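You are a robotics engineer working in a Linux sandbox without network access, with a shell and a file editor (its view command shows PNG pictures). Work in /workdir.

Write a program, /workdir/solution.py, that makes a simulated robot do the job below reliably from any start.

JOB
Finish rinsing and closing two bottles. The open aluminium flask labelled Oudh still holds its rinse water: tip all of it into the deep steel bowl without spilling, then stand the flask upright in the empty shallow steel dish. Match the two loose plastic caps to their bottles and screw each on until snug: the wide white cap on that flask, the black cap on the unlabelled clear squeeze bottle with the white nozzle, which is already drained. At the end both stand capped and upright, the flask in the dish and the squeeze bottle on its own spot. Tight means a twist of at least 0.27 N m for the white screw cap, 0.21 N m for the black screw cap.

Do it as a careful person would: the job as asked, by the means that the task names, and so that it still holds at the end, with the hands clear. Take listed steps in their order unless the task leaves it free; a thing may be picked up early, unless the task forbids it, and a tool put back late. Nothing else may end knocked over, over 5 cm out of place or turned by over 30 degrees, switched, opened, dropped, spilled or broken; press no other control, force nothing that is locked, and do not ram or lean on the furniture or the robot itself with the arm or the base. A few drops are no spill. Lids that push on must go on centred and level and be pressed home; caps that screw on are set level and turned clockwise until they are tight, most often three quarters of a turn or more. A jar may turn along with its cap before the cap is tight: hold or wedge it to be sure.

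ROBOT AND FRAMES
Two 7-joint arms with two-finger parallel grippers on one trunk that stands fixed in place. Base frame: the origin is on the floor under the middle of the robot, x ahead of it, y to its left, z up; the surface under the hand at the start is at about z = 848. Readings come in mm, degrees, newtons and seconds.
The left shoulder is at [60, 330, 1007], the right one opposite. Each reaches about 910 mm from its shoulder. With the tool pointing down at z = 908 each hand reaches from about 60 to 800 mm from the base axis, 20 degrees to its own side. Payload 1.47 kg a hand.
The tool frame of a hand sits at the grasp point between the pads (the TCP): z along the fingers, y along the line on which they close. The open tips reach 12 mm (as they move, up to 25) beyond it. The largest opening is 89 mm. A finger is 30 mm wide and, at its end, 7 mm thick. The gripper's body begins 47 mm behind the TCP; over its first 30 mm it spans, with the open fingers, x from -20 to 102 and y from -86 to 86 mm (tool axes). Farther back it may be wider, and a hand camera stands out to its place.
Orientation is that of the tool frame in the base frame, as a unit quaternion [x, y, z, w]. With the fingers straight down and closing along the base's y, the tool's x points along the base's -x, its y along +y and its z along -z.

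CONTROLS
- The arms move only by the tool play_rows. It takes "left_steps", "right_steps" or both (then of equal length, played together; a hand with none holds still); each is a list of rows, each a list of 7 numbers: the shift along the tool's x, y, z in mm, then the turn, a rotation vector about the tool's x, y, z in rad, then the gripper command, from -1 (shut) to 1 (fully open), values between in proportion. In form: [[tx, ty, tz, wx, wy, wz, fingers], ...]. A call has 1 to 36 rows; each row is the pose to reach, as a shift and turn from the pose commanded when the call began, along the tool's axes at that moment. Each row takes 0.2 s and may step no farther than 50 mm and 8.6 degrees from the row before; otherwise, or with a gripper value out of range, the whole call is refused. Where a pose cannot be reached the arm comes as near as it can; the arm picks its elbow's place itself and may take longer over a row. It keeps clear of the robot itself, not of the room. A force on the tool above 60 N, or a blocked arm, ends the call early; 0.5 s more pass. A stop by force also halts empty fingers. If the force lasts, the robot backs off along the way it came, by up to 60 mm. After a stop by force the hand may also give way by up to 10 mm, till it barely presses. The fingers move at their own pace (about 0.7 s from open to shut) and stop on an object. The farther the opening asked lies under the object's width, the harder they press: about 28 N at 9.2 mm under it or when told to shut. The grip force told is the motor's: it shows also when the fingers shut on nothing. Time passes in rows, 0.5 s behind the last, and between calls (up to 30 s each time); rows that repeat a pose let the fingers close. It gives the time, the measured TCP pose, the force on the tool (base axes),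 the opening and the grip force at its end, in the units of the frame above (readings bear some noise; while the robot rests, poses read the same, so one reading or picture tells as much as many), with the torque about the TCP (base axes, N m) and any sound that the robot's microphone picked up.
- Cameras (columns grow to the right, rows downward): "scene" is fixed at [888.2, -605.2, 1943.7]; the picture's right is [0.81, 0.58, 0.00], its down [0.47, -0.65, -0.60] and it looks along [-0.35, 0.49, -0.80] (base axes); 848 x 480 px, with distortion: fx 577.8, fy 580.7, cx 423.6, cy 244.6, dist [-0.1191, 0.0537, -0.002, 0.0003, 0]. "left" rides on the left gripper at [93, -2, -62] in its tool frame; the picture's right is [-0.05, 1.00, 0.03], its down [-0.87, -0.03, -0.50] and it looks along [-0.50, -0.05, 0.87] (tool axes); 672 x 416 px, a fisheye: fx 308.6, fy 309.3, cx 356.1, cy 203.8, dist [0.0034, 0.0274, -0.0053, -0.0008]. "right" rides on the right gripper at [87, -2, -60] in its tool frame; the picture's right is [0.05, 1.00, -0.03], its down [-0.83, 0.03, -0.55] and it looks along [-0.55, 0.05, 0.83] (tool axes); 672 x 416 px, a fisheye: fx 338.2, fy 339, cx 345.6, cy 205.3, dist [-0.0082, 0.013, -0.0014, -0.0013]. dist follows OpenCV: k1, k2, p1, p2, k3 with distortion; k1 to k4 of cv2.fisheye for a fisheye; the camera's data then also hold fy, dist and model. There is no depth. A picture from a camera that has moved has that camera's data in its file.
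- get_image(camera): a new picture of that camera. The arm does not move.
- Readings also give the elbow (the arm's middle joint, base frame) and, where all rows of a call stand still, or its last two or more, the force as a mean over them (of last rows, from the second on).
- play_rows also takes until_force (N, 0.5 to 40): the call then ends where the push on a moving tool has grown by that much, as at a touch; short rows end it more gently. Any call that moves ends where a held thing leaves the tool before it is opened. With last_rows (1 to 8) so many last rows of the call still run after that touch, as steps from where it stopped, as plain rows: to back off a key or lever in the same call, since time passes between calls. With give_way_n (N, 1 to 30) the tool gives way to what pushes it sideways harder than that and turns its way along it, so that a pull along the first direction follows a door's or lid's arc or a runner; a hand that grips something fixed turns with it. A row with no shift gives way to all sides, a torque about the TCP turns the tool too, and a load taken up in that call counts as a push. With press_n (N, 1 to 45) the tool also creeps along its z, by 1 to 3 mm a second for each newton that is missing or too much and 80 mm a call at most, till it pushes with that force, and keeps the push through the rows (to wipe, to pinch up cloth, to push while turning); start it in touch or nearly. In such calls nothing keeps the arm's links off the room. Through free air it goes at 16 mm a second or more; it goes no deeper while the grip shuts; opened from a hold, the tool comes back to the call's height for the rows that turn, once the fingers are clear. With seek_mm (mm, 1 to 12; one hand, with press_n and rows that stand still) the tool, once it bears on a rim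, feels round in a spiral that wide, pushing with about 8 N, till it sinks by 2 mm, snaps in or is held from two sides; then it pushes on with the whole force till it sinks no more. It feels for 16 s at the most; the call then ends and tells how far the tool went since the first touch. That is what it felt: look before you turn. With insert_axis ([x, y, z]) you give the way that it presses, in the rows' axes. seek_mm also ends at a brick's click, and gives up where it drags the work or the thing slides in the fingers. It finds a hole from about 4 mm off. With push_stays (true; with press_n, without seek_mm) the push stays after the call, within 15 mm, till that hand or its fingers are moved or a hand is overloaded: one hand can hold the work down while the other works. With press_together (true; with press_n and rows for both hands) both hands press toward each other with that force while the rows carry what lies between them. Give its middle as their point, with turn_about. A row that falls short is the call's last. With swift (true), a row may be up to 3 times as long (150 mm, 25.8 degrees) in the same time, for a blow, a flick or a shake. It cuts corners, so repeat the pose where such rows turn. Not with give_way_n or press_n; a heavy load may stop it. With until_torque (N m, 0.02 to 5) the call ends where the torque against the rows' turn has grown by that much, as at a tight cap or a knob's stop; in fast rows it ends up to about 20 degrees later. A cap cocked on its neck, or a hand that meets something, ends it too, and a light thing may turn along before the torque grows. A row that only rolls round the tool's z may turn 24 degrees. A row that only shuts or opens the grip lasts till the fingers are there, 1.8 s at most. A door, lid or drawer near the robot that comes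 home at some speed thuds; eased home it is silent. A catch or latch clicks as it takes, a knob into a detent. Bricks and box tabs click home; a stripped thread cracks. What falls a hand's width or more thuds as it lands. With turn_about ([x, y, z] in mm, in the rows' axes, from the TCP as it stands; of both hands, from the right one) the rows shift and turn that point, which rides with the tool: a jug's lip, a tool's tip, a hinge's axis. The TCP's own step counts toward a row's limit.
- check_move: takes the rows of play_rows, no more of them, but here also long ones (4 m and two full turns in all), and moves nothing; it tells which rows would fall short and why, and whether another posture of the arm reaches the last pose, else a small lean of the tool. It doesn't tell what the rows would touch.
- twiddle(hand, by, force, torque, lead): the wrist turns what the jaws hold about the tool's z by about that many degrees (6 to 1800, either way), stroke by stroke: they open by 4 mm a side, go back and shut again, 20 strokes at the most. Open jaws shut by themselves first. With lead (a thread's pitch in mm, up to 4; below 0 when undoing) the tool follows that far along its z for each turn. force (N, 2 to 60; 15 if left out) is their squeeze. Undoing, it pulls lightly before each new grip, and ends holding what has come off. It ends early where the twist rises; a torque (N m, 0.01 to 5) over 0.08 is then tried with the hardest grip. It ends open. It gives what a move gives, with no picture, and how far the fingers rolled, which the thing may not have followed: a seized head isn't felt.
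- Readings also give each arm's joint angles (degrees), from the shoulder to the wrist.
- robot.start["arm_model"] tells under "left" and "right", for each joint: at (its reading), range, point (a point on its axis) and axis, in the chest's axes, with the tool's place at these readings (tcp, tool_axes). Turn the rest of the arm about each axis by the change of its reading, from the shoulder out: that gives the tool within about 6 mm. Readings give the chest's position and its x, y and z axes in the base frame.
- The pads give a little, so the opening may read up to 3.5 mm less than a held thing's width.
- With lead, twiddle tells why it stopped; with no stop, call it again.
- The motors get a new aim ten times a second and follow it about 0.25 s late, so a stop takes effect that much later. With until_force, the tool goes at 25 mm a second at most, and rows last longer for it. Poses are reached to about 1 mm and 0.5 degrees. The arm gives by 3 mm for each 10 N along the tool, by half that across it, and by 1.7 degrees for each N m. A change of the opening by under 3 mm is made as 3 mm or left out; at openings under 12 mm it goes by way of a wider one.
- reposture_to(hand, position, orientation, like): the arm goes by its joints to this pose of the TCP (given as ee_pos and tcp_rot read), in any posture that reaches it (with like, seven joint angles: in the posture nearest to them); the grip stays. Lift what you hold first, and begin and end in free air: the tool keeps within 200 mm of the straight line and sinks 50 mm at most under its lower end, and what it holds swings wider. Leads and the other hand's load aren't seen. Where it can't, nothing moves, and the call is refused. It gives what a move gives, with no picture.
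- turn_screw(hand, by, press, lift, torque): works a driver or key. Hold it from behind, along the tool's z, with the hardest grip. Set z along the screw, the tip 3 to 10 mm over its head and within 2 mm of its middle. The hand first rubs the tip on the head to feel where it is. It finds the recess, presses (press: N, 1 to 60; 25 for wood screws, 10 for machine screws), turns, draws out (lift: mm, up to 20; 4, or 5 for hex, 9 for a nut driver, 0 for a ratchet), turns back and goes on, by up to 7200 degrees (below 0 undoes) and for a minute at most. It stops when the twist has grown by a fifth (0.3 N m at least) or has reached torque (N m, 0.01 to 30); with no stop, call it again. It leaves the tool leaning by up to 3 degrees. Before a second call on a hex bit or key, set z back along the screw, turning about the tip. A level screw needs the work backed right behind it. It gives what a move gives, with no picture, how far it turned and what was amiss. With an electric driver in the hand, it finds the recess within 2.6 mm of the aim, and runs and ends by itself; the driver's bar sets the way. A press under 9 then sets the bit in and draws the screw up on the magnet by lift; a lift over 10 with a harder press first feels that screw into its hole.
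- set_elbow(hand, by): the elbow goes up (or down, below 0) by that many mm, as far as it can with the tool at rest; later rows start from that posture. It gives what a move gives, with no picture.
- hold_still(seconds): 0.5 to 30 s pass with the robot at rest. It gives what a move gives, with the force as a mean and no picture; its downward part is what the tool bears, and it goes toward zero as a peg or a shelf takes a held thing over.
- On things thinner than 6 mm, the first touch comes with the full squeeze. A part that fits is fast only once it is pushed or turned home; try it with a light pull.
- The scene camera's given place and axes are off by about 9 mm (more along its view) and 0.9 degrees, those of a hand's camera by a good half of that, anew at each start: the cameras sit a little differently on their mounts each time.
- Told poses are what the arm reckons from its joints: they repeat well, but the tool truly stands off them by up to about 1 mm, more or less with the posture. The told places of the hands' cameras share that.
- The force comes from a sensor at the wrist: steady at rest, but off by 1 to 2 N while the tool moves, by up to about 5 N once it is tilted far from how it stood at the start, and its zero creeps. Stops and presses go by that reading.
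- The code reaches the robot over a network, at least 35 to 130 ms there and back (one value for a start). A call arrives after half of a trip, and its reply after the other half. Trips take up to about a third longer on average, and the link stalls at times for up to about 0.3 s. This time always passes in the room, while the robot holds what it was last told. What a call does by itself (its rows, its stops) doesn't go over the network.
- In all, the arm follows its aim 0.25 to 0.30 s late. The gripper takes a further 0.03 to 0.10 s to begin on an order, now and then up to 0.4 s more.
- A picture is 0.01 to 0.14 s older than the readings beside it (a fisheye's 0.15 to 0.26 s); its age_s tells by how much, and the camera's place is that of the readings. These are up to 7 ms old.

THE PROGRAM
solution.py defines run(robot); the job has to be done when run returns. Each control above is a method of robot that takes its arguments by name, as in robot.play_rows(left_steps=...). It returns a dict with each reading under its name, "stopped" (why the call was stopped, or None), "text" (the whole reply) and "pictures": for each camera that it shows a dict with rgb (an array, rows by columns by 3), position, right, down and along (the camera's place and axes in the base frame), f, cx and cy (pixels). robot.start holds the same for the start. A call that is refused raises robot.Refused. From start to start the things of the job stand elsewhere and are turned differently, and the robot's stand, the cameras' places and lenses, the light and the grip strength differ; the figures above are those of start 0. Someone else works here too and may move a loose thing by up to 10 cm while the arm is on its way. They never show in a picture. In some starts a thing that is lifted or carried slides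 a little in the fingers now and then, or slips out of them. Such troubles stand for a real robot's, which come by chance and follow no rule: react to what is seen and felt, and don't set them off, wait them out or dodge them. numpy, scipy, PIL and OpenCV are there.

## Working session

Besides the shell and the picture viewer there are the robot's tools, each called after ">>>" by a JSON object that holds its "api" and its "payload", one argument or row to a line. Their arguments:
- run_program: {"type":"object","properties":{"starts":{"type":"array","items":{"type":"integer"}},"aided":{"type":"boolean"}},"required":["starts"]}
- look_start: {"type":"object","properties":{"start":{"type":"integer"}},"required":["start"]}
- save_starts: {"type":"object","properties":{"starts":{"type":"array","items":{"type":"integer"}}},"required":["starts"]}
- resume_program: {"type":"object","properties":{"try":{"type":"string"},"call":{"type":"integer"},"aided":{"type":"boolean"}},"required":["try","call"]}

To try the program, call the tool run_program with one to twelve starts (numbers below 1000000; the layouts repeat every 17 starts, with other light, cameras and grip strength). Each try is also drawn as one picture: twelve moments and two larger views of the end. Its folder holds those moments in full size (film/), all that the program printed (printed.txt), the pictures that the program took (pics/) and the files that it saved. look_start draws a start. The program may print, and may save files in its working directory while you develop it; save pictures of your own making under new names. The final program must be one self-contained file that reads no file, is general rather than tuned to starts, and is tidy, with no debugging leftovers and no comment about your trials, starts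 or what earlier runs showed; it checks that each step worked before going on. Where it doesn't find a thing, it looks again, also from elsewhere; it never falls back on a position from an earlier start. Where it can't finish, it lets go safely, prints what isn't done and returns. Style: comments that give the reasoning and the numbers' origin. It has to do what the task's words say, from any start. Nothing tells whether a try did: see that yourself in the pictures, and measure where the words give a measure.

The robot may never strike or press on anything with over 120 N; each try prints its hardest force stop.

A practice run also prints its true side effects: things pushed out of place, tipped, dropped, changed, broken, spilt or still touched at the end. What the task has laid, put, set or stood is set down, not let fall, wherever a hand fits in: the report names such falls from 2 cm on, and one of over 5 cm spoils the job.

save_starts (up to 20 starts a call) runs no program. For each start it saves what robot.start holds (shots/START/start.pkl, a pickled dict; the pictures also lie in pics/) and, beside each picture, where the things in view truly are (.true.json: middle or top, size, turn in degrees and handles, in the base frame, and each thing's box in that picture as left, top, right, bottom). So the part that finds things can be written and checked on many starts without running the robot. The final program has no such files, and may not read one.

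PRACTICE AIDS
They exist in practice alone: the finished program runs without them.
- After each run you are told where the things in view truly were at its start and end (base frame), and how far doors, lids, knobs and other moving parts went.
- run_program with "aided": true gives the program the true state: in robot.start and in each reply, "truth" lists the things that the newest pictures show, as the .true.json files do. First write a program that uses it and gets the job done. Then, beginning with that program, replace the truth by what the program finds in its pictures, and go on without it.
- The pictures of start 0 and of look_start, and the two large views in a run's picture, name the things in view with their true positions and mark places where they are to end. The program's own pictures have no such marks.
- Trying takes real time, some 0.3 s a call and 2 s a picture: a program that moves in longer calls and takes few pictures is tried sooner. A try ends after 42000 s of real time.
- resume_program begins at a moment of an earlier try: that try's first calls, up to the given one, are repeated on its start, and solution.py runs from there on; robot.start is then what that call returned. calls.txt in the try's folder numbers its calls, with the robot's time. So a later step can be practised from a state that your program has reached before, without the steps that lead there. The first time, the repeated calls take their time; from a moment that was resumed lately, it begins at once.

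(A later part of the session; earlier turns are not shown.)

```bash
cd /workdir && cat src/p6_plan.py
```

```text
@dataclass(frozen=True)
class Kind:
    """A thing's measures in mm, taken from its pictures and from the opening that the fingers read on it."""

    tiers: tuple  # radius and top of the upright cylinders that enclose it
    width: float = 0  # the opening on it
    grip: tuple = ()  # the height at which the tool's z meets its axis, and how far beyond the TCP that is
    balls: tuple = ()  # height and radius of the balls that stand for it when it is carried
    seat: float = 0  # of a bottle: the height of its cap's rim where the thread begins
    tight: float = 0  # of a cap: the twist asked, N m


KINDS = {
    "flask": Kind(((29, 90), (18, 131)), 55.7, (54, 7), ((22, 30), (50, 29), (75, 29), (112, 18)), seat=114),
    "bottle": Kind(((23, 76), (13, 108)), 43.9, (51, 7), ((17, 24), (55, 24), (95, 14)), seat=84),
    "white cap": Kind(((17, 16),), 33.1, (8, 19), ((10, 15),), tight=0.27),
    "black cap": Kind(((13, 26),), 26.1, (9, 19), ((12, 14),), tight=0.21),
    "bowl": Kind(((58, 65),)),
    "dish": Kind(((50, 17),)),
}
CAP_OF = {"flask": "white cap", "bottle": "black cap"}
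LIP_HEIGHT, LIP_RADIUS = 123, 13
DISH_FLOOR = 4
STROKE = 80
SIDE_PITCHES = (58, 67, 76, 85)


def opening_for(name):
    """Bottles are met with open fingers; round a cap 12 mm a side will do, which keeps the knuckles in."""
    return OPEN if name in CAP_OF else KINDS[name].width + 24


def close_view(grip, name):
    """The pose near a grip from which the camera shows the thing and its surroundings, the hand still above them."""
    return shifted(grip, 125 * UP - 70 * heading(grip[AZIMUTH]) if name in CAP_OF else 70 * UP)


def between(first, last, count):
    return np.linspace(first, last, count + 1)[1:]


def outside(sideways, above):
    """Distance from an upright prism, given that from its wall and that from its top."""
    return np.hypot(np.maximum(sideways, 0), np.maximum(above, 0)) + np.minimum(np.maximum(sideways, above), 0)


class Terrain:
    """Distances from the block and from the things that are no part of the job."""

    def __init__(self, room, feet):
        self.room = room
        # At this height a hand may sink by 50 mm and roll its camera under, and still passes over the squeeze bottle.
        self.travel_z = room.cloth_z + 250
        step, xy = room.grid.step, room.grid.xy
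        self.from_block = step * (ndimage.distance_transform_edt(~room.block) - ndimage.distance_transform_edt(room.block))
        rises = room.rises.copy()
        for name, foot in feet.items():
            rises[apart(xy, foot) < KINDS[name].tiers[0][0] + 18] = 0
        self.from_clutter = step * ndimage.distance_transform_edt(rises == 0)
        self.from_edge = step * ndimage.distance_transform_edt(np.pad(room.table | room.block, 1))[1:-1, 1:-1]
        self.voxel = 2 * step
        tops = ndimage.maximum_filter(np.where(rises > 0, room.ground + rises, 0), 2)[::2, ::2]
        filled = room.table_z + self.voxel * np.arange(60) < tops[..., None]
        filled[0, 0, 0] = True
        self.field = self.voxel * (ndimage.distance_transform_edt(~filled) - 0.5)

    def clutter(self, points):
        index = np.rint((points - np.r_[self.room.grid.low, self.room.table_z]) / self.voxel).astype(int)
        return self.field[tuple(np.moveaxis(np.clip(index, 0, np.array(self.field.shape) - 1), -1, 0))]

    def ground(self, points):
        """Distance from the table and the block, whose cloth hangs out 15 mm beyond the outline of its top."""
        z = points[..., 2]
        return np.minimum(z - self.room.table_z, outside(self.room.cell(self.from_block, points) - 15, z - self.room.cloth_z))


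@dataclass
class Way:
    """One way for a hand: where it ends, what it costs so far, and its legs as (name, poses, postures)."""

    hand: str
    pose: np.ndarray
    joints: np.ndarray
    cost: float = 0.0
    legs: tuple = ()
    offset: np.ndarray = None  # from the TCP to the foot of the gripped thing, in load axes

    def leg(self, name):
        return next(poses for key, poses, _ in self.legs if key == name)

    def postures(self, name):
        return next(joints for key, _, joints in self.legs if key == name)

    def foot(self):
        return self.pose[:3] + load_axes(self.pose) @ self.offset

    def holding_at(self, foot, change=0):
        """The pose that has the gripped thing on this foot, the hand turned by that change of azimuth."""
        pose = turned(self.pose, change)
        return np.r_[foot - load_axes(pose) @ self.offset, pose[3:]]


def cheapest(ways, count):
    return sorted(ways, key=lambda way: way.cost)[:count]


@dataclass
class Planner:
    """Lays out a hand's moves leg by leg, trying many ways at once and keeping those with most room."""

    arms: dict
    terrain: Terrain
    feet: dict
    bodies: dict  # for each hand, the balls that the other hand has to keep clear of
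    bottle_turn: float = 0  # how far the squeeze bottle is turned from how it stood

    def moved(self, name, foot):
        return replace(self, feet={**self.feet, name: foot})

    def with_cap(self, bottle):
        """The planner that knows a place for this bottle's cap: on its neck, unless it lies about."""
        cap = CAP_OF[bottle]
        return self if cap in self.feet else self.moved(cap, self.feet[bottle] + KINDS[bottle].seat * UP)

    def beside(self, hand, joints, gap):
        """The planner for the other hand while this one is in any of these postures."""
        middles, radii = self.arms[hand].balls(joints, hand_balls(gap))
        return replace(self, bodies={**self.bodies, hand: (middles.reshape(-1, 3), np.tile(radii, len(joints)))})

    def crowding(self, hand, middles, radii, skip):
        """Cost of what is near these balls (one set of them a row); infinite where they touch."""
        # The pads are meant to come close to the ground, so they count as 15 mm higher.
        raised = middles + 15 * UP * (np.arange(len(radii)) < PAD_BALLS)[:, None]
        room = (self.terrain.ground(raised) - radii).min(1) + 4
        for name, foot in self.feet.items():
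            if name not in skip:
                sideways, height = apart(middles, foot), middles[..., 2] - foot[2]
                for radius, top in KINDS[name].tiers:
                    room = np.minimum(room, (outside(sideways - radius, height - top) - radii).min(1))
        others, other_radii = self.bodies[OTHER[hand]]
        gaps = (cdist(middles.reshape(-1, 3), others) - other_radii).min(1).reshape(len(middles), -1) - radii
        # The hand stays 170 mm ahead of the base axis, clear of the arms' feet and the post between them.
        room = np.minimum.reduce([room, gaps.min(1), (middles[..., 0] - radii)[:, :len(hand_balls(0))].min(1) - 170])
        # The clutter's heights are estimates that err on the high side, so they only weigh and never forbid.
        clutter = (self.terrain.clutter(middles) - radii).min(1)
        return np.where(room > 2, 3 * np.exp(-np.maximum(room, 0) / 9), np.inf) + 3 * np.exp(-clutter / 12).clip(max=30)

    def extend(self, ways, leg, routes, gap, load=None, skip=()):
        """Continue each way by each of its routes (poses and their own cost); drop what is out of reach or blocked."""
        longer = []
        for hand, arm in self.arms.items():
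            options = [(way, *route) for way in ways if way.hand == hand for route in routes(way)]
            if not options:
                continue
            poses = np.array([route for _, route, _ in options])
            joints = np.repeat([[way.joints] for way, _, _ in options], poses.shape[1] + 1, axis=1)
            worst, alive = np.zeros(len(options)), np.arange(len(options))
            for step in range(poses.shape[1]):
                before, pose = joints[alive, step], poses[alive, step]
                after, reached = arm.solve(before, pose, 4)
                middles, radii = arm.balls(after, hand_balls(gap))
                if load:
                    heights, sizes = np.array(KINDS[load].balls).T
                    local = np.array([options[i][0].offset for i in alive])[:, None] + heights[:, None] * UP
                    middles = np.hstack([middles, pose[:, None, :3] + local @ load_axes(pose).transpose(0, 2, 1)])
                    radii = np.r_[radii, sizes]
                # A joint that has to swing far from one pose to the next is passing a singularity.
                swing = np.degrees(np.abs(after - before).max(1))
                cost = self.crowding(hand, middles, radii, (load, *skip)) + arm.strain(after) + (swing / 42) ** 4
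                joints[alive, step + 1], worst[alive] = after, np.maximum(worst[alive], cost)
                alive = alive[reached & np.isfinite(cost) & (swing < 50)]
                if not len(alive):
                    break
            for i in alive:
                way, route, cost = options[i]
                longer.append(replace(way, pose=route[-1], joints=joints[i, -1], cost=way.cost + cost + worst[i],
                                      legs=way.legs + ((leg, route, joints[i, 1:]),)))
        return cheapest(longer, len(longer))

    def openings(self, hands, poses):
        """Ways that begin at any of these poses, in any posture."""
        return [Way(hand, poses[number], joints) for hand in hands for joints, number in zip(*self.arms[hand].postures(poses))]

    def grips(self, hands, name, pitches):
        """Ways down to a thing, ending with the fingers round it."""
        height, depth = KINDS[name].grip
        poses = np.array([pose_at(self.feet[name] + height * UP, azimuth, pitch)
                          for azimuth in range(-180, 180, 12) for pitch in pitches])
        poses[:, :3] -= depth * tool_axes(poses)[..., 2]
        # The posture is chosen at the grip, where it matters most, and followed back up from there.
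        ways = self.extend(self.openings(hands, poses), "grip", lambda way: [([way.pose], 0)], opening_for(name),
                           skip=self.stack(name))
        ways = [replace(way, offset=turn("z", -way.pose[AZIMUTH]) @ (self.feet[name] - way.pose[:3])) for way in ways]
        return [replace(way, pose=way.leg("grip")[0], joints=way.postures("grip")[0]) for way in self.leave(ways, name, "approach")]

    def stack(self, name):
        """A bottle, or a cap with whatever it sits on or in."""
        return [name] if name in CAP_OF else [other for other, foot in self.feet.items()
                                              if apart(foot, self.feet[name]) < KINDS[other].tiers[0][0]]

    def leave(self, ways, name, leg="leave"):
        """Take the open hand off a thing: to where its camera shows all of it, then to travel height."""
        def routes(way):
            close = close_view(way.pose, name)
            inward = heading(bearing(self.arms[way.hand].shoulder - close[:3]))
            # The arm reaches less far when it is high.
            for back in (0, 80, 160):
                high = shifted(close, back * inward + UP * max(self.terrain.travel_z - close[2], 0))
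                yield np.vstack([between(way.pose, close, 4), between(close, high, 4)]), back / 1000

        best = {}
        for way in self.extend(ways, leg, routes, opening_for(name), skip=self.stack(name)):
            best.setdefault(tuple(map(id, way.legs[:-1])), way)
        return list(best.values())

    def carry(self, ways, name, foot, clearance, count=30):
        """Lift a thing and take it upright to at least this far over a foot; lower and less turned is better."""
        width = KINDS[name].width

        def lifts(way):
            aloft = min(self.terrain.ground(way.foot()), 35)
            # A thing that has tilted in the fingers is set upright again, as far as the hand has room for that.
            for rise, tilt in itertools.product((35, 75, 120, 170, 230), {0, way.pose[TILT] / 2, way.pose[TILT]}):
                top = shifted(way.pose, (rise - aloft) * UP)
                top[TILT] = tilt
                yield between(way.pose, top, 2), rise / 400 + abs(tilt) / 5

        def crossings(way):
            for change in range(-120, 121, 15):
                poses = between(way.pose, way.holding_at(foot + clearance * UP, change), 8)
                # What height is still missing is gained in the first five eighths of the way.
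                poses[:, 2] = way.pose[2] + max(poses[-1, 2] - way.pose[2], 0) * np.minimum(np.arange(1, 9) / 5, 1)
                yield poses, ((change + self.bottle_turn) / 18) ** 2 if name == "bottle" else abs(change) / 500

        lifted = self.extend(cheapest(ways, count), "lift", lifts, width, skip=[name])
        return self.extend(lifted, "cross", crossings, width, load=name)

    def lower(self, ways, name, foot, skip=()):
        """Take a carried thing straight down onto a foot."""
        def routes(way):
            return [(between(way.pose, way.holding_at(foot), 3), 0)]
        return self.extend(ways, "lower", routes, KINDS[name].width, skip=[name, *skip])

    def place(self, ways, name, foot, count=30):
        """Carry a thing to a foot, set it down and leave it."""
        return self.leave(self.lower(self.carry(ways, name, foot, 45, count), name, foot), name)

    def pour(self, ways):
        """Carry the flask over the bowl and tip it about its lip; the ways end upright again."""
        rim = self.feet["bowl"] + KINDS["bowl"].tiers[0][1] * UP
        # The lip is held 15 mm off the bowl's middle, on the side that is farthest from the block.
        sides = rim + 15 * heading(np.arange(0, 360, 15))
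        aim = sides[np.argmax(self.terrain.ground(rim + 4 * (sides - rim)))]
        # The flask's shoulder slopes by 30 degrees, so the last water leaves at 120; 135 makes sure of it.
        tilts = np.arange(15, 136, 15.0)

        def routes(way):
            # Turning about the vertical while tipping lets the wrist stay clear of the block and of its own limits.
            for swing, drift, (height, rise) in itertools.product(range(-90, 91, 20), range(-90, 91, 30),
                                                                  ((28, 25), (50, 25), (70, 30))):
                # A steep hand has its camera near the flask's axis, in the stream's way if it tips sideways.
                if 20 < abs(swing) <= way.pose[PITCH] + 15:
                    poses = np.tile(way.pose, (len(tilts), 1))
                    poses[:, TILT], poses[:, SWING] = tilts, swing
                    poses[:, AZIMUTH] += drift * (tilts / tilts[-1]) ** 1.5
                    # The lip comes down as the body swings clear of the rim, and rises again for the camera's sake.
                    level = height + (153 - height) * np.cos(np.radians(tilts)).clip(0) ** 1.4 + rise * (tilts / 30 - 3.5).clip(0)
                    # The stream arcs forward, so the lip stays 8 mm short.
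                    lip = aim + level[:, None] * UP - 8 * heading(poses[:, AZIMUTH] - swing)
                    poses[:, :3] = lip - load_axes(poses) @ (way.offset + LIP_HEIGHT * UP + LIP_RADIUS * heading(-swing))
                    yield poses, (height - 28) / 50 + abs(drift) / 400

        over = one_each(self.carry(ways, "flask", aim, 28), 50)
        tipped = self.extend(over, "tip", routes, KINDS["flask"].width, load="flask")
        return one_each([replace(way, pose=way.leg("cross")[-1], joints=way.postures("cross")[-1]) for way in tipped], 12)

    def screw(self, ways, bottle):
        """Carry a cap onto its bottle, unless it sits there, and make one clockwise stroke with room to open."""
        cap, seat = CAP_OF[bottle], self.feet[bottle] + KINDS[bottle].seat * UP
        if bottle not in self.stack(cap):
            ways = self.lower(one_each(self.carry(ways, cap, seat, 45, 4), 60), cap, seat, skip=[bottle])
        return self.extend(ways, "stroke", lambda way: [(between(way.pose, turned(way.pose, -STROKE), 5), 0)],
                           KINDS[cap].width + 10, skip=[bottle, cap])

    def lookouts(self, hands, targets):
        """Poses at travel height from which the camera has a free view of these points."""
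        middle = targets.mean(0)
        poses = np.array([pose_at(middle, azimuth, pitch) for azimuth in range(-180, 180, 20) for pitch in (35, 50, 62, 72)])
        place, along = (tool_axes(poses) @ vector for vector in ((90, 0, -61), (-0.5, 0, 0.87)))
        distance = (middle[2] - self.terrain.travel_z - place[:, 2]) / along[:, 2]
        poses[:, :3] -= place + distance[:, None] * along

        def routes(way):
            camera = way.pose[:3] + tool_axes(way.pose) @ (90, 0, -61)
            sight = np.linspace(targets, camera, 25)[1:].reshape(-1, 3)
            others, radii = self.bodies[OTHER[way.hand]]
            hidden = (cdist(sight, others) < radii).any(1) | (self.terrain.ground(sight) < 0)
            return [([way.pose], 4 * hidden.reshape(24, -1).any(0).mean() + abs(way.pose[PITCH] - 55) / 60)]
        return self.extend(self.openings(hands, poses), "look", routes, OPEN)

    def free_spots(self, name, count):
        """Feet with much room round them, on the table or the block, near the middle of both arms' reach."""
        terrain, room = self.terrain, self.terrain.room
        free = np.minimum.reduce([terrain.from_clutter, terrain.from_edge, np.abs(terrain.from_block - 30) - 20]
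                                 + [apart(room.grid.xy, foot) - KINDS[other].tiers[0][0] for other, foot in self.feet.items()
                                    if other != name])
        cost = np.where(free > 60, 3 * np.exp(-free / 45) + apart(room.grid.xy, np.array([480, 0])) / 300, np.inf)
        spots = []
        while len(spots) < count and np.isfinite(cost.min()):
            spots.append(room.grid.at(room.ground)[np.unravel_index(cost.argmin(), cost.shape)])
            cost[apart(room.grid.xy, spots[-1]) < 70] = np.inf
        return spots

    def shift(self, name, foot):
        """Ways to pick a thing up and stand it on another foot. A cap that is far off is taken with the hand leaning."""
        return self.place(self.grips(HANDS, name, SIDE_PITCHES if name in CAP_OF else (0, 12, 24, 36)), name, foot, 12)

    def closing_here(self, bottle):
        """Cost and ways for one hand to hold a bottle where it stands while the other fetches its cap and screws."""
        cap, pairs = CAP_OF[bottle], [(np.inf, None, None)]

        def screwing(planner, hand):
            return planner.screw(planner.grips([hand], cap, [0]), bottle)[:1]

        for hand in HANDS:
            if screwing(self.with_cap(bottle), OTHER[hand]):
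                for hold in self.grips([hand], bottle, [84])[:5]:
                    for way in screwing(self.with_cap(bottle).beside(hand, hold.joints[None], KINDS[bottle].width), OTHER[hand]):
                        pairs.append((hold.cost + way.cost, hold, way))
        return min(pairs, key=lambda pair: pair[0])

    def arrangement(self, bottle):
        """What has to be moved where, if anything, so that a bottle can be closed with room to spare."""
        def choices(planner, name, count):
            yield 0, planner, {}
            for foot in planner.free_spots(name, count):
                for way in planner.shift(name, foot)[:1]:
                    # Each extra carry is a risk of its own; a bottle also has to be carried back.
                    yield (way.cost + 1.5) * (2 if name == bottle else 1), planner.moved(name, foot), {name: foot}

        cap, least, best = CAP_OF[bottle], np.inf, {}
        for bottle_cost, planner, bottle_move in choices(self, bottle, 5):
            for cap_cost, both, cap_move in choices(planner, cap, 2 * (cap in self.feet)):
                # Closing itself costs about 1.5 even in the open, since the two hands work so close together.
                if bottle_cost + cap_cost + 1.5 >= least:
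                    break
                cost = bottle_cost + cap_cost + both.closing_here(bottle)[0]
                if cost < least:
                    least, best = cost, {**bottle_move, **cap_move}
            if least < 4.5:
                break
        return best


def one_each(ways, count):
    """The cheapest ways, but only one for each attitude of the hand and its wrist."""
    kept = {}
    for way in cheapest(ways, len(ways)):
        kept.setdefault((way.hand, round(way.pose[AZIMUTH] / 15), way.pose[PITCH], *np.rint(way.joints[4:] / 1.5)), way)
    return list(kept.values())[:count]
```

```bash
cd /workdir && cat src/p8_job.py
```

```text
# The left hand's looks over the work area (x, y, z, azimuth, pitch); the right hand's are their mirror images.
SURVEY = ((430, 170, 1060, -90, 20), (380, 60, 1060, 0, 35), (520, 120, 1080, -20, 65), (730, 90, 1060, -25, 40),
          (600, 80, 1060, 60, 20), (640, 230, 1060, -80, 45), (720, 390, 1060, -10, 15), (470, 440, 1080, -25, 50))


class Job:
    """What is known of the things, how far the job has come, and its steps."""

    def __init__(self, robot):
        self.rig = Rig(robot)
        self.terrain = None
        self.feet = {}  # where each thing stands, or last stood; a cap that is on its bottle has none
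        self.offsets = {}  # for each hand, as in Way
        self.emptied = self.dished = False
        self.screwed = {}  # for each bottle that has its cap on, the degrees by which that was turned
        self.tight = set()
        self.spot, self.bottle_turn = None, 0  # where the squeeze bottle was first lifted, and its turn since

    def planner(self):
        bodies = {hand: self.rig.body(hand) for hand in HANDS}
        return Planner(self.rig.arms, self.terrain, dict(self.feet), bodies, self.bottle_turn)

    def here(self, hand):
        """The way that begins where the hand is."""
        return Way(hand, self.rig.poses[hand], self.rig.joints(hand), offset=self.offsets.get(hand))

    @staticmethod
    def best(ways, purpose):
        if not ways:
            raise Trouble(f"there is no free way to {purpose}")
        return ways[0]

    def guise(self, name):
        return f"capped {name}" if name in self.screwed else name

    def home(self, bottle):
        if bottle == "flask":
            return self.feet["dish"] + DISH_FLOOR * UP
        return self.feet[bottle] if self.spot is None else self.spot

    def at_home(self, bottle):
        # The dish's floor leaves the flask 12 mm of play.
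        return bottle in self.feet and np.linalg.norm(self.feet[bottle] - self.home(bottle)) < 9

    def survey(self, attempt):
        """Look over the whole work area with both hands, and find everything anew."""
        rig = self.rig
        # Further surveys look from other places, and from higher up, since the flask may then stand on the block.
        change = (-20, 0, 30, 8 * (-1) ** attempt, 0) if attempt else 0
        views = [rig.view(hand) for hand in HANDS]
        rig.park("right")
        for hand in HANDS:
            for x, y, z, azimuth, pitch in np.add(SURVEY, change):
                rig.travel(hand, pose_at((x, SIDE[hand] * y, z), SIDE[hand] * azimuth, pitch))
                views.append(rig.view(hand))
            rig.park(hand)
        rig.mounts, cloth_z, misfit = calibrate(views)
        # Views that are well calibrated agree to 0.3 mm.
        if misfit > 1.5:
            raise Trouble("the pictures do not agree with each other")
        room, feet = Room(views, cloth_z), {}
        for name in ["dish", "bowl", *CAP_OF] + [cap for bottle, cap in CAP_OF.items() if bottle not in self.screwed]:
            feet[name] = self.find(name, views, room, feet)
        self.feet, self.terrain = feet, Terrain(room, feet)

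    def find(self, name, views, room, found):
        """A thing's foot, wherever in both arms' reach it stands."""
        cells = room.grid.at(room.ground)[room.block | ndimage.binary_dilation(room.rises > 0, iterations=6)]
        cells = cells[np.abs(cells[:, 1]) < 450]
        for vessel in found.keys() & {"dish", "bowl"}:
            cells[apart(cells, found[vessel]) < 35, 2] += DISH_FLOOR
        if self.terrain:
            # The other dishes and the stock bottles with their black caps look much like things of the job.
            cells = cells[self.terrain.clutter(cells + 0.7 * KINDS[name].tiers[-1][1] * UP) > 8]

        def merit(candidate):
            foot, clearness = candidate
            if name in self.feet:
                return clearness - apart(foot, self.feet[name]) / 2000
            return clearness - (speckle(views, foot) if name == "dish" else 0)

        foot, clearness = max(search(views, EDGES[self.guise(name)], cells), key=merit)
        # A thing that is there shows with 0.5 to 0.9, anything else in reach with 0.35 at the most.
        if clearness < 0.42:
            raise Trouble(f"the {name} is not to be seen standing anywhere")
        return foot

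    def has_moved(self, name, view, tolerance=0):
        """Look for a thing where it was. If it stands farther off than the tolerance, its place is put right."""
        edges = EDGES[self.guise(name)]
        foot, clearness = refine([view], edges, self.feet[name])
        if clearness < 0.45 or apart(foot, self.feet[name]) > 4:
            around = self.feet[name] + Grid(3, (-120, -120), (121, 121)).at(0).reshape(-1, 3)
            elsewhere, there = search([view], edges, around)[0]
            if there > max(clearness + 0.1, 0.4):
                foot, clearness = elsewhere, there
        if clearness < 0.28:
            raise Trouble(f"the {name} is not to be seen near where it was")
        moved = apart(foot, self.feet[name]) > tolerance
        if moved:
            self.feet[name] = foot
        return moved

    def has_slid(self, hand):
        """Look at the held thing. If it has slid in the fingers, pose and offset are made to tell how it now sits."""
        rig, way = self.rig, self.here(hand)
        edges, up = HELD_EDGES[self.guise(rig.held[hand])], load_axes(way.pose)[:, 2]
        foot, lean, clearness = slide_seen(rig.view(hand), edges, way.foot(), up)
        pose = way.pose.copy()
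        pose[[PITCH, TILT]] -= lean
        top_shift = foot - way.foot() + edges[:, 2].max() * (load_axes(pose)[:, 2] - up)
        # The fit itself scatters by up to 2.5 mm and 3 degrees.
        slid = clearness > 0.42 and (np.linalg.norm(top_shift) > 3 or abs(lean) > 4)
        if slid:
            rig.poses[hand], self.offsets[hand] = pose, (foot - pose[:3]) @ load_axes(pose)
        return slid

    def post_lookout(self, names, way=None):
        """Have a hand look at these things, from where it is out of the other's way. Tells which hand."""
        planner, hands = self.planner(), HANDS
        if way:
            planner = planner.beside(way.hand, np.vstack([joints[::-3] for _, _, joints in way.legs]), OPEN)
            hands = [OTHER[way.hand]]
        rims = [self.feet[name] + radius * heading(np.arange(0, 360, 45)) + top * UP
                for name in names for radius, top in KINDS[name].tiers[:1]]
        lookout = self.best(planner.lookouts(hands, np.vstack(rims)), f"look at the {names[0]}")
        self.rig.travel(lookout.hand, lookout.pose, lookout.joints)
        return lookout.hand

    def approach(self, way, name):
        rig, hand = self.rig, way.hand
        rig.travel(hand, way.leg("approach")[-1], way.postures("approach")[-1])
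        rig.fingers(hand, opening_for(name))
        rig.move(hand, close_view(way.leg("grip")[0], name), BRISK)

    def take(self, way, name):
        """Go down to a thing, look at it once more, and grip it."""
        rig, hand, grip = self.rig, way.hand, way.leg("grip")[0]
        self.approach(way, name)
        self.has_moved(name, rig.view(hand))
        target = replace(way, pose=grip).holding_at(self.feet[name])
        if apart(target, grip) > 10:
            raise Trouble(f"the {name} stands {apart(target, grip):.0f} mm from where it was")
        if name in CAP_OF:
            if rig.move(hand, target, CAREFUL, until_force=6):
                raise Trouble(f"the fingers met something on their way round the {name}")
        else:
            # The fingertips feel for the ground, so that they get as much of the low cap as they can.
            rig.move(hand, shifted(target, 30 * UP), CAREFUL)
            if not self.touch_down(hand, target, 7) or rig.poses[hand][2] > target[2] + 7:
                raise Trouble(f"the fingers did not come down beside the {name}")
            rig.move(hand, shifted(rig.poses[hand], 3 * UP), CAREFUL)
        rig.fingers(hand, 0, holding=name)
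        # The jaws centre the thing between them.
        self.offsets[hand] = (self.feet[name] - rig.reading(hand, "ee_pos")) @ load_axes(grip) * (1, 0, 1)

    def touch_down(self, hand, target, margin):
        """Go down to a pose, slowly from this far above it, and up to 15 mm beyond. Tells whether something was felt."""
        return (self.rig.move(hand, shifted(target, margin * UP), CAREFUL, until_force=5)
                or self.rig.move(hand, shifted(target, -15 * UP), FEELING, until_force=3))

    def carry(self, hand, plan, watched=None):
        """Take the held thing over its goal; the way is planned anew when it slides or the watched goal is moved."""
        rig, name = self.rig, self.rig.held[hand]
        if name == "bottle":
            self.spot = self.home(name)
        for _ in range(8):
            way = self.best(plan(self.planner(), [self.here(hand)]), f"carry the {name}")
            rig.move(hand, way.leg("lift"), CAREFUL)
            if self.has_slid(hand):
                continue
            rig.move(hand, way.leg("cross"), CAREFUL)
            if name == "bottle":
                self.bottle_turn += rig.poses[hand][AZIMUTH] - way.leg("lift")[-1, AZIMUTH]
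            if not self.has_slid(hand) and not (watched and self.has_moved(watched, rig.view(OTHER[hand]), 7)):
                return way
        raise Trouble(f"the {name} does not keep still in the fingers")

    def let_go(self, hand, name):
        """Open the hand, take it off the thing, and see that the thing stands."""
        rig = self.rig
        ways = self.planner().leave([self.here(hand)], name)
        rig.fingers(hand, opening_for(name))
        rig.move(hand, close_view(rig.poses[hand], name), CAREFUL)
        self.has_moved(name, rig.view(hand))
        rig.move(hand, self.best(ways, f"leave the {name}").pose, BRISK)

    def put(self, hand, foot=None):
        """Carry the held thing to a foot, or else into the dish, and let go when it is felt to stand there."""
        name = self.rig.held[hand]

        def goal():
            return self.home("flask") if foot is None else foot

        for _ in range(3):
            self.carry(hand, lambda planner, ways: planner.place(ways, name, goal()), "dish" if foot is None else None)
            # A touch at the wrong height means a slide, or the dish's rim, which stands 13 mm over its floor.
            if self.touch_down(hand, self.here(hand).holding_at(goal()), 25) and abs((self.here(hand).foot() - goal())[2]) < 7:
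                self.feet[name] = goal()
                self.let_go(hand, name)
                return
        raise Trouble(f"the {name} does not come to stand")

    def park(self):
        for hand in HANDS:
            self.rig.park(hand)

    def shift(self, name, foot=None):
        """Stand a thing on another foot, or else in the dish."""
        way = self.best(self.planner().shift(name, self.home("flask") if foot is None else foot), f"move the {name}")
        if foot is None:
            self.post_lookout(["dish"], way)
        self.take(way, name)
        self.put(way.hand, foot)
        self.park()

    def bring_home(self, bottle):
        if not self.at_home(bottle):
            self.shift(bottle, None if bottle == "flask" else self.home(bottle))
        if not self.at_home(bottle):
            raise Trouble(f"the {bottle} stands off its place")

    def pour(self, hand):
        """Tip the held flask out over the bowl and set it upright again. Tells whether it was tipped far enough."""
        rig = self.rig
        way = self.carry(hand, lambda planner, ways: planner.place(planner.pour(ways), "flask", self.home("flask")), "bowl")
        tip = np.vstack([rig.poses[hand], way.leg("tip")])
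        if not rig.can_reach(hand, tip[1:]):
            raise Trouble("the arm cannot tip the flask that way")
        try:
            rig.move(hand, tip[1:5], CAREFUL)
            rig.move(hand, tip[5:], POURING)
            rig.call("hold_still", seconds=4)
        finally:
            rig.move(hand, tip[rig.rests(hand, tip).argmin()::-1], CAREFUL)
        self.has_slid(hand)
        # The tilt has 15 degrees to spare, which a slide in the fingers may have used up.
        return abs(rig.poses[hand][TILT] - tip[0, TILT]) < 12

    def empty_flask(self):
        planner = self.planner()
        ways = planner.place(planner.pour(planner.grips(HANDS, "flask", SIDE_PITCHES)), "flask", self.home("flask"))
        way = self.best(ways, "empty the flask")
        lookout = self.post_lookout(["bowl", "dish"], way)
        self.take(way, "flask")
        if self.has_moved("bowl", self.rig.view(lookout), 10):
            raise Trouble("the bowl has been moved")
        self.emptied = self.pour(way.hand) or self.pour(way.hand)
        if not self.emptied:
            raise Trouble("the flask keeps turning in the fingers")
        self.put(way.hand)
        self.park()

    def seat_cap(self, hand, bottle):
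        """Set the held cap on the neck and feel it down to where the thread begins."""
        rig, seat = self.rig, self.feet[bottle] + KINDS[bottle].seat * UP
        for _ in range(3):
            self.carry(hand, lambda planner, ways: planner.screw(ways, bottle))
            if not self.touch_down(hand, self.here(hand).holding_at(seat), 28):
                continue
            for width in (4, 4, 7):
                # A cap that rests on the lip or on the nozzle's shoulder is 8 mm or more too high.
                if self.here(hand).foot()[2] > seat[2] + 4:
                    rig.play(hand, np.tile(rig.poses[hand], (2, 1)), press_n=8, seek_mm=width)
            if abs(self.here(hand).foot()[2] - seat[2]) <= 4:
                self.feet[bottle] = np.r_[self.here(hand).foot()[:2], self.feet[bottle][2]]
                self.screwed[bottle] = 0
                del self.feet[CAP_OF[bottle]]
                return
        raise Trouble(f"the cap does not go onto the {bottle}")

    def twist(self, hand):
        return float(self.rig.call("hold_still", seconds=0.5)[f"{hand}_ft_torque"][2])

    def wring(self, hand, zero, goal):
        """Turn on in small steps, reading the twist at rest, until it reaches the goal. Tells the highest reading."""
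        twists = [0]
        while len(twists) <= 6 and twists[-1] < goal:
            # Both arms and their pads together give by 3 degrees for each N m.
            self.rig.play(hand, np.tile(turned(self.rig.poses[hand], -3 * (goal + 0.1 - twists[-1])), (2, 1)))
            twists.append(self.twist(hand) - zero)
        return max(twists)

    def tighten(self, hand, bottle):
        """Screw a cap on, stroke by stroke, until it stands more than the twist asked."""
        rig, cap = self.rig, CAP_OF[bottle]
        width, tight = KINDS[cap].width, KINDS[cap].tight
        first = pose_at(self.feet[bottle] + (KINDS[bottle].seat + fingertip(width)) * UP, rig.poses[hand][AZIMUTH], 0)
        firm = 0
        for _ in range(18):
            rig.fingers(hand, width + 10)
            rig.move(hand, first, BRISK)
            zero = self.twist(hand)
            rig.fingers(hand, 0, holding=cap)
            # A light push makes the thread catch; from then on it draws the cap down by 0.7 mm a stroke.
            push = {"press_n": 4} if self.screwed[bottle] < 120 else {}
            stopped = rig.move(hand, shifted(turned(first, -STROKE), -0.7 * UP), CAREFUL, until_torque=1.15 * tight, **push)
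            twist = self.wring(hand, zero, 1.6 * tight) if stopped else self.twist(hand) - zero
            stroke = first[AZIMUTH] - rig.poses[hand][AZIMUTH]
            if twist > tight and self.screwed[bottle] + stroke < 180:
                # No thread is that short: the cap sits cocked, and turning it back lets it drop into place.
                rig.move(hand, first, CAREFUL)
                continue
            self.screwed[bottle] += stroke
            # Pads that grip badly slip on the cap soon after it is tight; then three readings have to agree.
            firm += twist > 1.15 * tight
            if twist >= 1.6 * tight or firm == 3:
                print(f"The {cap} is tight: {twist:.2f} N m after {self.screwed[bottle]:.0f} degrees.")
                self.tight.add(bottle)
                return
        raise Trouble(f"the {cap} does not get tight")

    def close(self, bottle):
        """Screw a bottle's cap on while the other hand holds it, if need be at a place that both hands reach."""
        rig, cap = self.rig, CAP_OF[bottle]
        for name, foot in self.planner().arrangement(bottle).items():
            self.shift(name, foot)
        _, hold, fetch = self.planner().closing_here(bottle)
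        if not hold:
            raise Trouble(f"there is no place where both hands can close the {bottle}")
        self.take(hold, bottle)
        self.feet[bottle] = self.here(hold.hand).foot()
        hand = fetch.hand
        if bottle in self.screwed:
            self.approach(fetch, cap)
        else:
            self.take(fetch, cap)
            self.seat_cap(hand, bottle)
        self.tighten(hand, bottle)
        rig.fingers(hand, KINDS[cap].width + 10)
        way = self.best(self.planner().with_cap(bottle).leave([self.here(hand)], cap), f"leave the {cap}")
        rig.move(hand, way.leg("leave"), BRISK)
        rig.park(hand)
        self.let_go(hold.hand, bottle)
        self.park()

    def inspect(self, bottle):
        hand = self.post_lookout([bottle])
        moved = self.has_moved(bottle, self.rig.view(hand), 10)
        self.park()
        if moved:
            raise Trouble(f"the {bottle} no longer stands in its place")

    def work(self):
        """Do, in the task's order, whatever is still to do."""
        if not self.emptied:
            self.empty_flask()
        if not self.dished:
            self.bring_home("flask")
            self.dished = True
        for bottle in CAP_OF:
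            if bottle not in self.tight:
                self.close(bottle)
            self.bring_home(bottle)
        for bottle in CAP_OF:
            self.inspect(bottle)

    def undone(self):
        return (["the flask is not emptied"] * (not self.emptied)
                + [f"the {CAP_OF[bottle]} is not tight on the {bottle}" for bottle in CAP_OF if bottle not in self.tight]
                + [f"the {bottle} is not in its place" for bottle in CAP_OF if not self.at_home(bottle)])

    def put_aside(self, hand):
        """Stand a thing that is being carried where it stood before, or on a free spot."""
        name = self.rig.held[hand]
        if name in self.feet and apart(self.here(hand).foot(), self.feet[name]) > 8:
            planner = self.planner()
            spots = [foot for foot in [self.feet[name], *planner.free_spots(name, 3)] if planner.place([self.here(hand)], name, foot)]
            self.put(hand, self.best(spots, f"put the {name} down"))

    def unload(self, hand):
        """If the fingers are still shut on something, open them only when it rests on what is under it."""
        rig = self.rig
        rig.held[hand], gap = None, rig.tool(hand)[2]
        if rig.openings[hand] == 0 and gap > 8:
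            with contextlib.suppress(Trouble):
                drop = rig.poses[hand][2] - self.terrain.room.table_z
                rig.move(hand, shifted(rig.poses[hand], -drop * UP), FEELING, until_force=3)
            rig.fingers(hand, min(gap + 24, OPEN))

    def rise(self, hand):
        """Take the empty hand straight up off the things, then on to travel height, where the arm reaches less far."""
        rig, pose = self.rig, self.rig.poses[hand]
        if self.terrain and pose[2] < self.terrain.travel_z - 20:
            height, inward = self.terrain.travel_z - pose[2], heading(bearing(rig.arms[hand].shoulder - pose[:3]))
            back = np.clip(apart(rig.arms[hand].shoulder, pose) - 600, 0, 150)
            rig.move(hand, [shifted(pose, min(height, 130) * UP), shifted(pose, height * UP + back * inward)], CAREFUL)

    def clear_hands(self):
        """Put down what is held and park both arms, the higher hand first."""
        rig = self.rig
        for hand in sorted(HANDS, key=lambda hand: -rig.reading(hand, "ee_pos")[2]):
            for step in (self.put_aside, self.unload, self.rise, rig.park):
                with contextlib.suppress(Trouble):
                    step(hand)


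def run(robot):
    job = Job(robot)
    for attempt in range(7):
        try:
            job.survey(attempt)
            job.work()
            print("Done: the flask is emptied, and both bottles stand capped in their places.")
            return
        except Trouble as trouble:
            print(f"Trouble: {trouble}.")
            job.clear_hands()
    print(f"Not done: {'; '.join(job.undone() or ['the bottles could not be seen to stand in their places'])}.")
```

```bash
cd /workdir && cat dev/dbg.py dev/off.py dev/lg.sh dev/tr.sh dev/tw.sh dev/sub.py; ls runs; nproc; free -g
```

```text
# ---- development only ----
import pickle, traceback, time as _time
np.set_printoptions(precision=1, suppress=True, linewidth=220)
_log = open("log.txt", "w"); _views = []; _stack = []
def L(*a): print(*a, file=_log, flush=True)
_call = Rig.call
def _c(self, control, **k):
    try: r = _call(self, control, **k)
    except Trouble as e: L("   REFUSED", control, e); raise
    self.n = getattr(self, "n", 0) + 1
    h = k.get("hand") or k.get("camera") or ("left" if "left_steps" in k else "right" if "right_steps" in k else getattr(self, "lasthand", "left")); self.lasthand = h
    if control == "check_move": L("   ", self.n, "check", r["text"][:200]); return r
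    if control == "get_image":
        for t in r.get("truth", []):
            if t["name"] in ("aluminium flask", "white screw cap", "black screw cap", "plain plastic bottle", "steel wash bowl", "steel drip dish"):
                key = (t["centre"], t.get("tilt"), t.get("yaw")); seen = self.__dict__.setdefault("seen", {}).setdefault(t["name"], [])
                if not any(np.abs(np.subtract(k[0], key[0])).max() < 1.5 and abs(k[1] - key[1]) < 2 for k in seen): seen.append(key); L("        TRUE", t["name"], t["centre"], "foot", t.get("foot_top_z"), "yaw", t.get("yaw"), "tilt", t.get("tilt"))
        self.truth = r.get("truth"); return r
    if h in HANDS and "left_ee_pos" in r:
        R = Rotation.from_quat(r[h + "_tcp_rot"]).as_matrix()
        extra = {a: b for a, b in r.items() if not a.startswith(("left", "right", "chest", "text", "time", "stopped", "pictures", "truth"))}
        L("   ", self.n, "t%.0f" % r["time"], control[:6], h[0], np.array(r[h + "_ee_pos"]), "yaw %.1f" % (bearing(R[:, 1]) + 90), "F", r[h + "_wrist_force"], "T", r[h + "_ft_torque"], "g", r[h + "_finger_gap"], "q", np.round(r[h + "_joint angles"]).astype(int).tolist(),
          {a: b for a, b in k.items() if not a.endswith("steps") and a not in ("position", "orientation", "like", "hand", "seconds")} or "", (r["stopped"] or "")[:110], extra or "")
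    return r
Rig.call = _c
_vi = View.__init__
def _v(self, picture, hand, tool, mount, screens):
    _vi(self, picture, hand, tool, mount, screens)
    p = dict(picture); p["rgb"] = cv2.imencode(".png", np.asarray(p["rgb"], np.uint8))[1]
    self.number = len(_views); _views.append((p, hand, tool, mount, screens, getattr(_job[0].rig, "truth", None), dict(held=dict(_job[0].rig.held), where=list(_stack), feet=dict(_job[0].feet), capped=set(_job[0].screwed), poses=dict(_job[0].rig.poses), offsets=dict(getattr(_job[0], "offsets", getattr(_job[0], "loads", {})))))); L("      view", self.number, hand)
View.__init__ = _v
def _wrap(cls, name):
    f = getattr(cls, name)
    def g(self, *a, **k):
        def s(x):
            if isinstance(x, Way): return f"Way({x.hand} {x.cost:.1f} " + " | ".join(f"{n} {np.round(p[-1]).astype(int).tolist()} q{np.round(np.degrees(j[-1])).astype(int).tolist()}" for n, p, j in x.legs) + ")"
            if isinstance(x, (list, Room, dict)) and name == "find" or callable(x): return "."
            if isinstance(x, View): return f"view{x.number}"
            return str(x)
        L(name, *map(s, a)); _stack.append(name)
        try: r = f(self, *a, **k)
        finally: _stack.pop()
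        if r is not None: L("  ->", name, s(r))
        return r
    setattr(cls, name, g)
for _n, _f in list(vars(Job).items()):
    if callable(_f) and not isinstance(_f, staticmethod) and _n not in ("__init__", "planner", "here", "guise", "home", "at_home", "twist", "park"): _wrap(Job, _n)
_wrap(Planner, "arrangement")
_refine = refine
def refine(views, edges, foot, *a, **k):
    r = _refine(views, edges, foot, *a, **k)
    if len(views) < 4 or r[1] > 0.4: L("        refine", [n for n, e in EDGES.items() if e is edges], foot, "->", r[0], "%.2f" % r[1])
    return r
_slide = slide_seen
def slide_seen(view, edges, foot, up):
    r = _slide(view, edges, foot, up); L("        slide", (r[0] - foot) @ view.tool[1], r[1], "%.2f" % r[2]); return r
_ti = Trouble.__init__
def _t(self, text): _ti(self, text); L("TROUBLE", text)
Trouble.__init__ = _t
_job = []; _ji = Job.__init__
def _j(self, robot): _job.append(self); _ji(self, robot)
Job.__init__ = _j
_run = run
def run(robot):
    t = _time.process_time()
    try: _run(robot)
    except Exception: e = traceback.format_exc(); L(e); print(e.strip().splitlines()[-1][-160:])
    finally:
        j = _job[0]; room = None
        if j.terrain: room = {k: v for k, v in j.terrain.room.__dict__.items() if k != "grid"}
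        pickle.dump(dict(views=_views, mounts=j.rig.mounts, room=room, feet=j.feet, start={k: v for k, v in robot.start.items() if k != "pictures"}), open("dump.pkl", "wb"))
        import resource; print("robot %.0f s, cpu %.0f s, %d MB" % (j.rig.state["time"], _time.process_time() - t, resource.getrusage(0).ru_maxrss // 1024))
import sys,glob,json,pickle,time,os; sys.path.insert(0,'/workdir/dev')
import geo
src=''.join(open(f).read() for f in sorted(glob.glob('/workdir/src/p*.py')))
exec(compile(src,'all','exec'))
_dumps={}
def dump(run):
    if run not in _dumps: _dumps[run]=pickle.load(open(f'/workdir/runs/{run}/dump.pkl','rb'))
    return _dumps[run]
def dview(run,i,cal=True):
    D=dump(run); p,h,tool,mount,scr,truth=D['views'][i][:6]; p=dict(p); p['rgb']=cv2.imdecode(p['rgb'],1)
    v=View(p,h,tool,D['mounts'][h] if cal else np.zeros(6),scr); v.truth={}
    for t in truth or []: v.truth.setdefault(t['name'],[]).append(t)
    v.note=D['views'][i][6:]; return v
def droom(run):
    R=Room.__new__(Room); R.__dict__=dict(dump(run)['room']); R.grid=Grid(4); return R
def dplanner(run,feet):
    D=dump(run); arms={h:Arm(D['start'],h) for h in HANDS}
    P=Planner(arms,Terrain(droom(run),feet),feet,{})
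    for h in HANDS:
        q,_=arms[h].postures(PARKED[h][None]); q=q[np.argmin(np.abs(q[:,4]))]; P=P.beside(h,q[None],89)
    return P
def save(name,rgb): cv2.imwrite('/workdir/dev/'+name,np.ascontiguousarray(np.clip(rgb,0,255).astype(np.uint8)[...,::-1]))
def tile(ims,cols):
    ims=[np.dstack([i]*3) if i.ndim==2 else i for i in ims]
    while len(ims)%cols: ims.append(ims[0]*0)
    return np.vstack([np.hstack(ims[i:i+cols]) for i in range(0,len(ims),cols)])
np.set_printoptions(precision=2,suppress=True,linewidth=200)
def truths(s):
    T=geo.truth(s%17); f=T['aluminium flask']; b=T['plain plastic bottle']; zt=f['foot_top_z'][0]; a=np.radians(b['yaw']); 
    P=lambda t,z:np.array([*t['centre'][:2],z],float)
    d=dict(flask=P(f,zt),bowl=P(T['steel wash bowl'],zt),dish=P(T['steel drip dish'],zt),bottle=P(b,zt+130))
    d['black']=d['bottle']+turn('z',b['yaw']-97)@[76,-41,0]; d['white']=d['flask']+turn('z',b['yaw']-97)@[-13,92,0]
    return d
def crop(v,p,size,out=200):
    # virtual pinhole look at p, upright
    d=p-v.place; D=np.linalg.norm(d); d/=D; r=np.cross(d,UP); r/=np.linalg.norm(r); u=np.cross(d,r)
    t=np.linspace(-size/2,size/2,out); P=p+t[None,:,None]*r+t[:,None,None]*u
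    uv=v.project(P).astype(np.float32); return cv2.remap(v.rgb,uv[...,0],uv[...,1],cv2.INTER_CUBIC)
PARK={h:pose_at([300,SIDE[h]*400,1150],0,0) for h in HANDS}
def planner(s):
    R=Room.__new__(Room); R.__dict__=pickle.load(open(f'/workdir/dev/room{s}.pkl','rb')); R.grid=Grid(4); st=geo.start(s%17); arms={h:Arm(st,h) for h in HANDS}
    F=pickle.load(open(f'/workdir/dev/found{s}.pkl','rb')); feet={k:np.array(v[0][0] if isinstance(v,list) else v) for k,v in F.items()}
    P=Planner(arms,Terrain(R,feet),feet,{})
    for h in HANDS:
        q,_=arms[h].postures(PARK[h][None]); q=q[np.argmin(np.abs(q[:,4]))]; P=P.beside(h,q[None],89)
    return P
def show(w):
    print(' ',w.hand,'cost %.2f'%w.cost,' | '.join(f'{n} {np.round(p[-1]).astype(int).tolist()}' for n,p,j in w.legs)); print('      q',[np.round(np.degrees(j[-1])).astype(int).tolist() for n,p,j in w.legs if n in('grip','tip','lower','stroke')])

def topmap(P,s=None,balls=(),sc=1.0):
    R=P.terrain.room; im=np.zeros(R.block.shape+(3,),np.float32); im[R.table]=(90,70,50); im[R.block]=(170,80,60)
    r=np.where(P.terrain.from_clutter==0,R.rises,0); col=cv2.applyColorMap(np.clip(r*1.3,0,255).astype(np.uint8),cv2.COLORMAP_JET)[...,::-1]
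    im[r>0]=col[r>0]; im=cv2.resize(im,None,fx=4*sc,fy=4*sc,interpolation=cv2.INTER_NEAREST)
    px=lambda p:(int((p[1]-R.grid.low[1])*sc),int((p[0]-R.grid.low[0])*sc))
    for n,f in P.feet.items(): cv2.circle(im,px(f),int(KINDS[n].tiers[0][0]*sc),(255,255,255),1)
    if s is not None:
        for n,t in geo.truth(s%17).items():
            a=np.radians(t.get('yaw',0)); t={'size':[6,6,6],'centre':t.get('top',[0,0]),**t}; c=np.array(t['centre'][:2]); ex=np.array([np.cos(a),np.sin(a)])*t['size'][0]/2; ey=np.array([-np.sin(a),np.cos(a)])*t['size'][1]/2
            if n not in('aluminium flask','steel wash bowl','steel drip dish'): cv2.polylines(im,[np.array([px(c+i*ex+j*ey) for i,j in((1,1),(1,-1),(-1,-1),(-1,1))])],True,(255,0,255),1)
    for (c,r),colr in balls:
        m=np.zeros(im.shape[:2],np.uint8)
        for p,rr in zip(c.reshape(-1,3),np.tile(r,len(c.reshape(-1,3))//len(r))): cv2.circle(m,px(p),int(rr*sc),1,-1)
        im[cv2.morphologyEx(m,cv2.MORPH_GRADIENT,np.ones((2,2)))>0]=colr
    return im[::-1,::-1]

def explain(P,w,name,loadlegs=('cross','tip')):
    for n,poses,J in w.legs:
        arm=P.arms[w.hand]; gap=opening_for(name) if n in('grip','approach','leave') else KINDS[name].width
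        c,r=arm.balls(J,hand_balls(gap))
        if n in loadlegs:
            h,sz=np.array(KINDS[name].balls).T; c=np.hstack([c,poses[:,None,:3]+(w.offset+h[:,None]*UP)@load_axes(poses).transpose(0,2,1)]); r=np.r_[r,sz]
        g=(P.terrain.ground(c)-r); cl=P.terrain.clutter(c)-r
        th={k:min((outside(apart(c,f)-R,c[...,2]-f[2]-t)-r).min() for R,t in KINDS[k].tiers) for k,f in P.feet.items() if k!=name}; k=min(th,key=th.get)
        o,orr=P.bodies[OTHER[w.hand]]; ot=((cdist(c.reshape(-1,3),o)-orr).min(1).reshape(len(c),-1)-r).min()
        print('    %-8s ground %4.0f(b%d) clutter %4.0f(b%d) %s %4.0f other %4.0f strain %.2f'%(n,g.min(),g.min(0).argmin(),cl.min(),cl.min(0).argmin(),k,th[k],ot,arm.strain(J).max()),np.round(poses[-1]).astype(int),np.round(np.degrees(J[-1])).astype(int))
#!/bin/bash
# lg.sh run from_pattern|-N count
f=/workdir/runs/$1/log.txt
flt() { grep -v "^regrip\|-> regrip\|^      view [0-9]\|^  File\|^    [a-zA-Z~^ ]*[~^]\|^Traceback" | sed -E 's/  +/ /g; s/, /,/g; s/stopped in //' | cut -c1-${W:-220}; }
if [[ "$2" == -* ]]; then awk '/^Traceback/{exit} 1' $f | flt | tail $2; else awk -v p="$2" '$0 ~ p {f=1} f' $f | flt | head -$3; fi
#!/bin/bash
# tr.sh run before after : context of each TROUBLE
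grep -v "^      view [0-9]\|^has_slid\|-> has_slid False\|^touch_down\|-> carry" /workdir/runs/$1/log.txt | sed -E 's/  +/ /g; s/, /,/g; s/stopped in //; s/ q ?\[[^]]*\]//g' | cut -c1-${W:-190} | grep -B$2 -A$3 "${4:-^TROUBLE}"
#!/bin/bash
for r in /workdir/runs/$1; do [ -f $r/log.txt ] || continue; awk -v r=$(basename $r) '/^tighten/{f=1; printf "\n%s %s: ", r, $3} /^(let_go|Traceback|take|TROUBLE)/{f=0} f && /until_torque/{match($0,/yaw [-0-9.]+/); y=substr($0,RSTART+4,RLENGTH-4); printf "[%s%.0f] ", ($0~/torque grew/?"S":""), y} f && /hold_s/{match($0,/T \[[^]]*\]/); split(substr($0,RSTART+3,RLENGTH-4),a,", "); printf "%d ", a[3]*100}' $r/log.txt; done; echo
def sub(f,a,b):
    f='/workdir/src/'+f if '/' not in f else f
    s=open(f).read(); assert s.count(a)==1,(f,s.count(a),a); open(f,'w').write(s.replace(a,b))
def cut(f,a,b,new):
    f='/workdir/src/'+f if '/' not in f else f
    s=open(f).read(); i=s.index(a); j=s.index(b,i) if b else len(s); open(f,'w').write(s[:i]+new+s[j:])
003_start3
004_start3
005_start3
006_start3
007_start0
008_start0
009_start0
010_start0
011_start0
011_start1
011_start2
011_start3
011_start5
011_start7
011_start8
012_start8
013_start0
013_start1
013_start11
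013_start13
013_start2
013_start3
013_start4
013_start7
014_start1
014_start3
015_start1
015_start3
016_start0
016_start2
016_start4
016_start5
016_start6
016_start7
016_start8
016_start9
017_start0
017_start10
017_start11
017_start12
017_start13
017_start14
017_start15
017_start16
017_start4
017_start6
018_start0
018_start10
018_start12
018_start13
018_start4
018_start6
2
               total        used        free      shared  buff/cache   available
Mem:               3           0           3           0           0           3
Swap:              0           0           0
```

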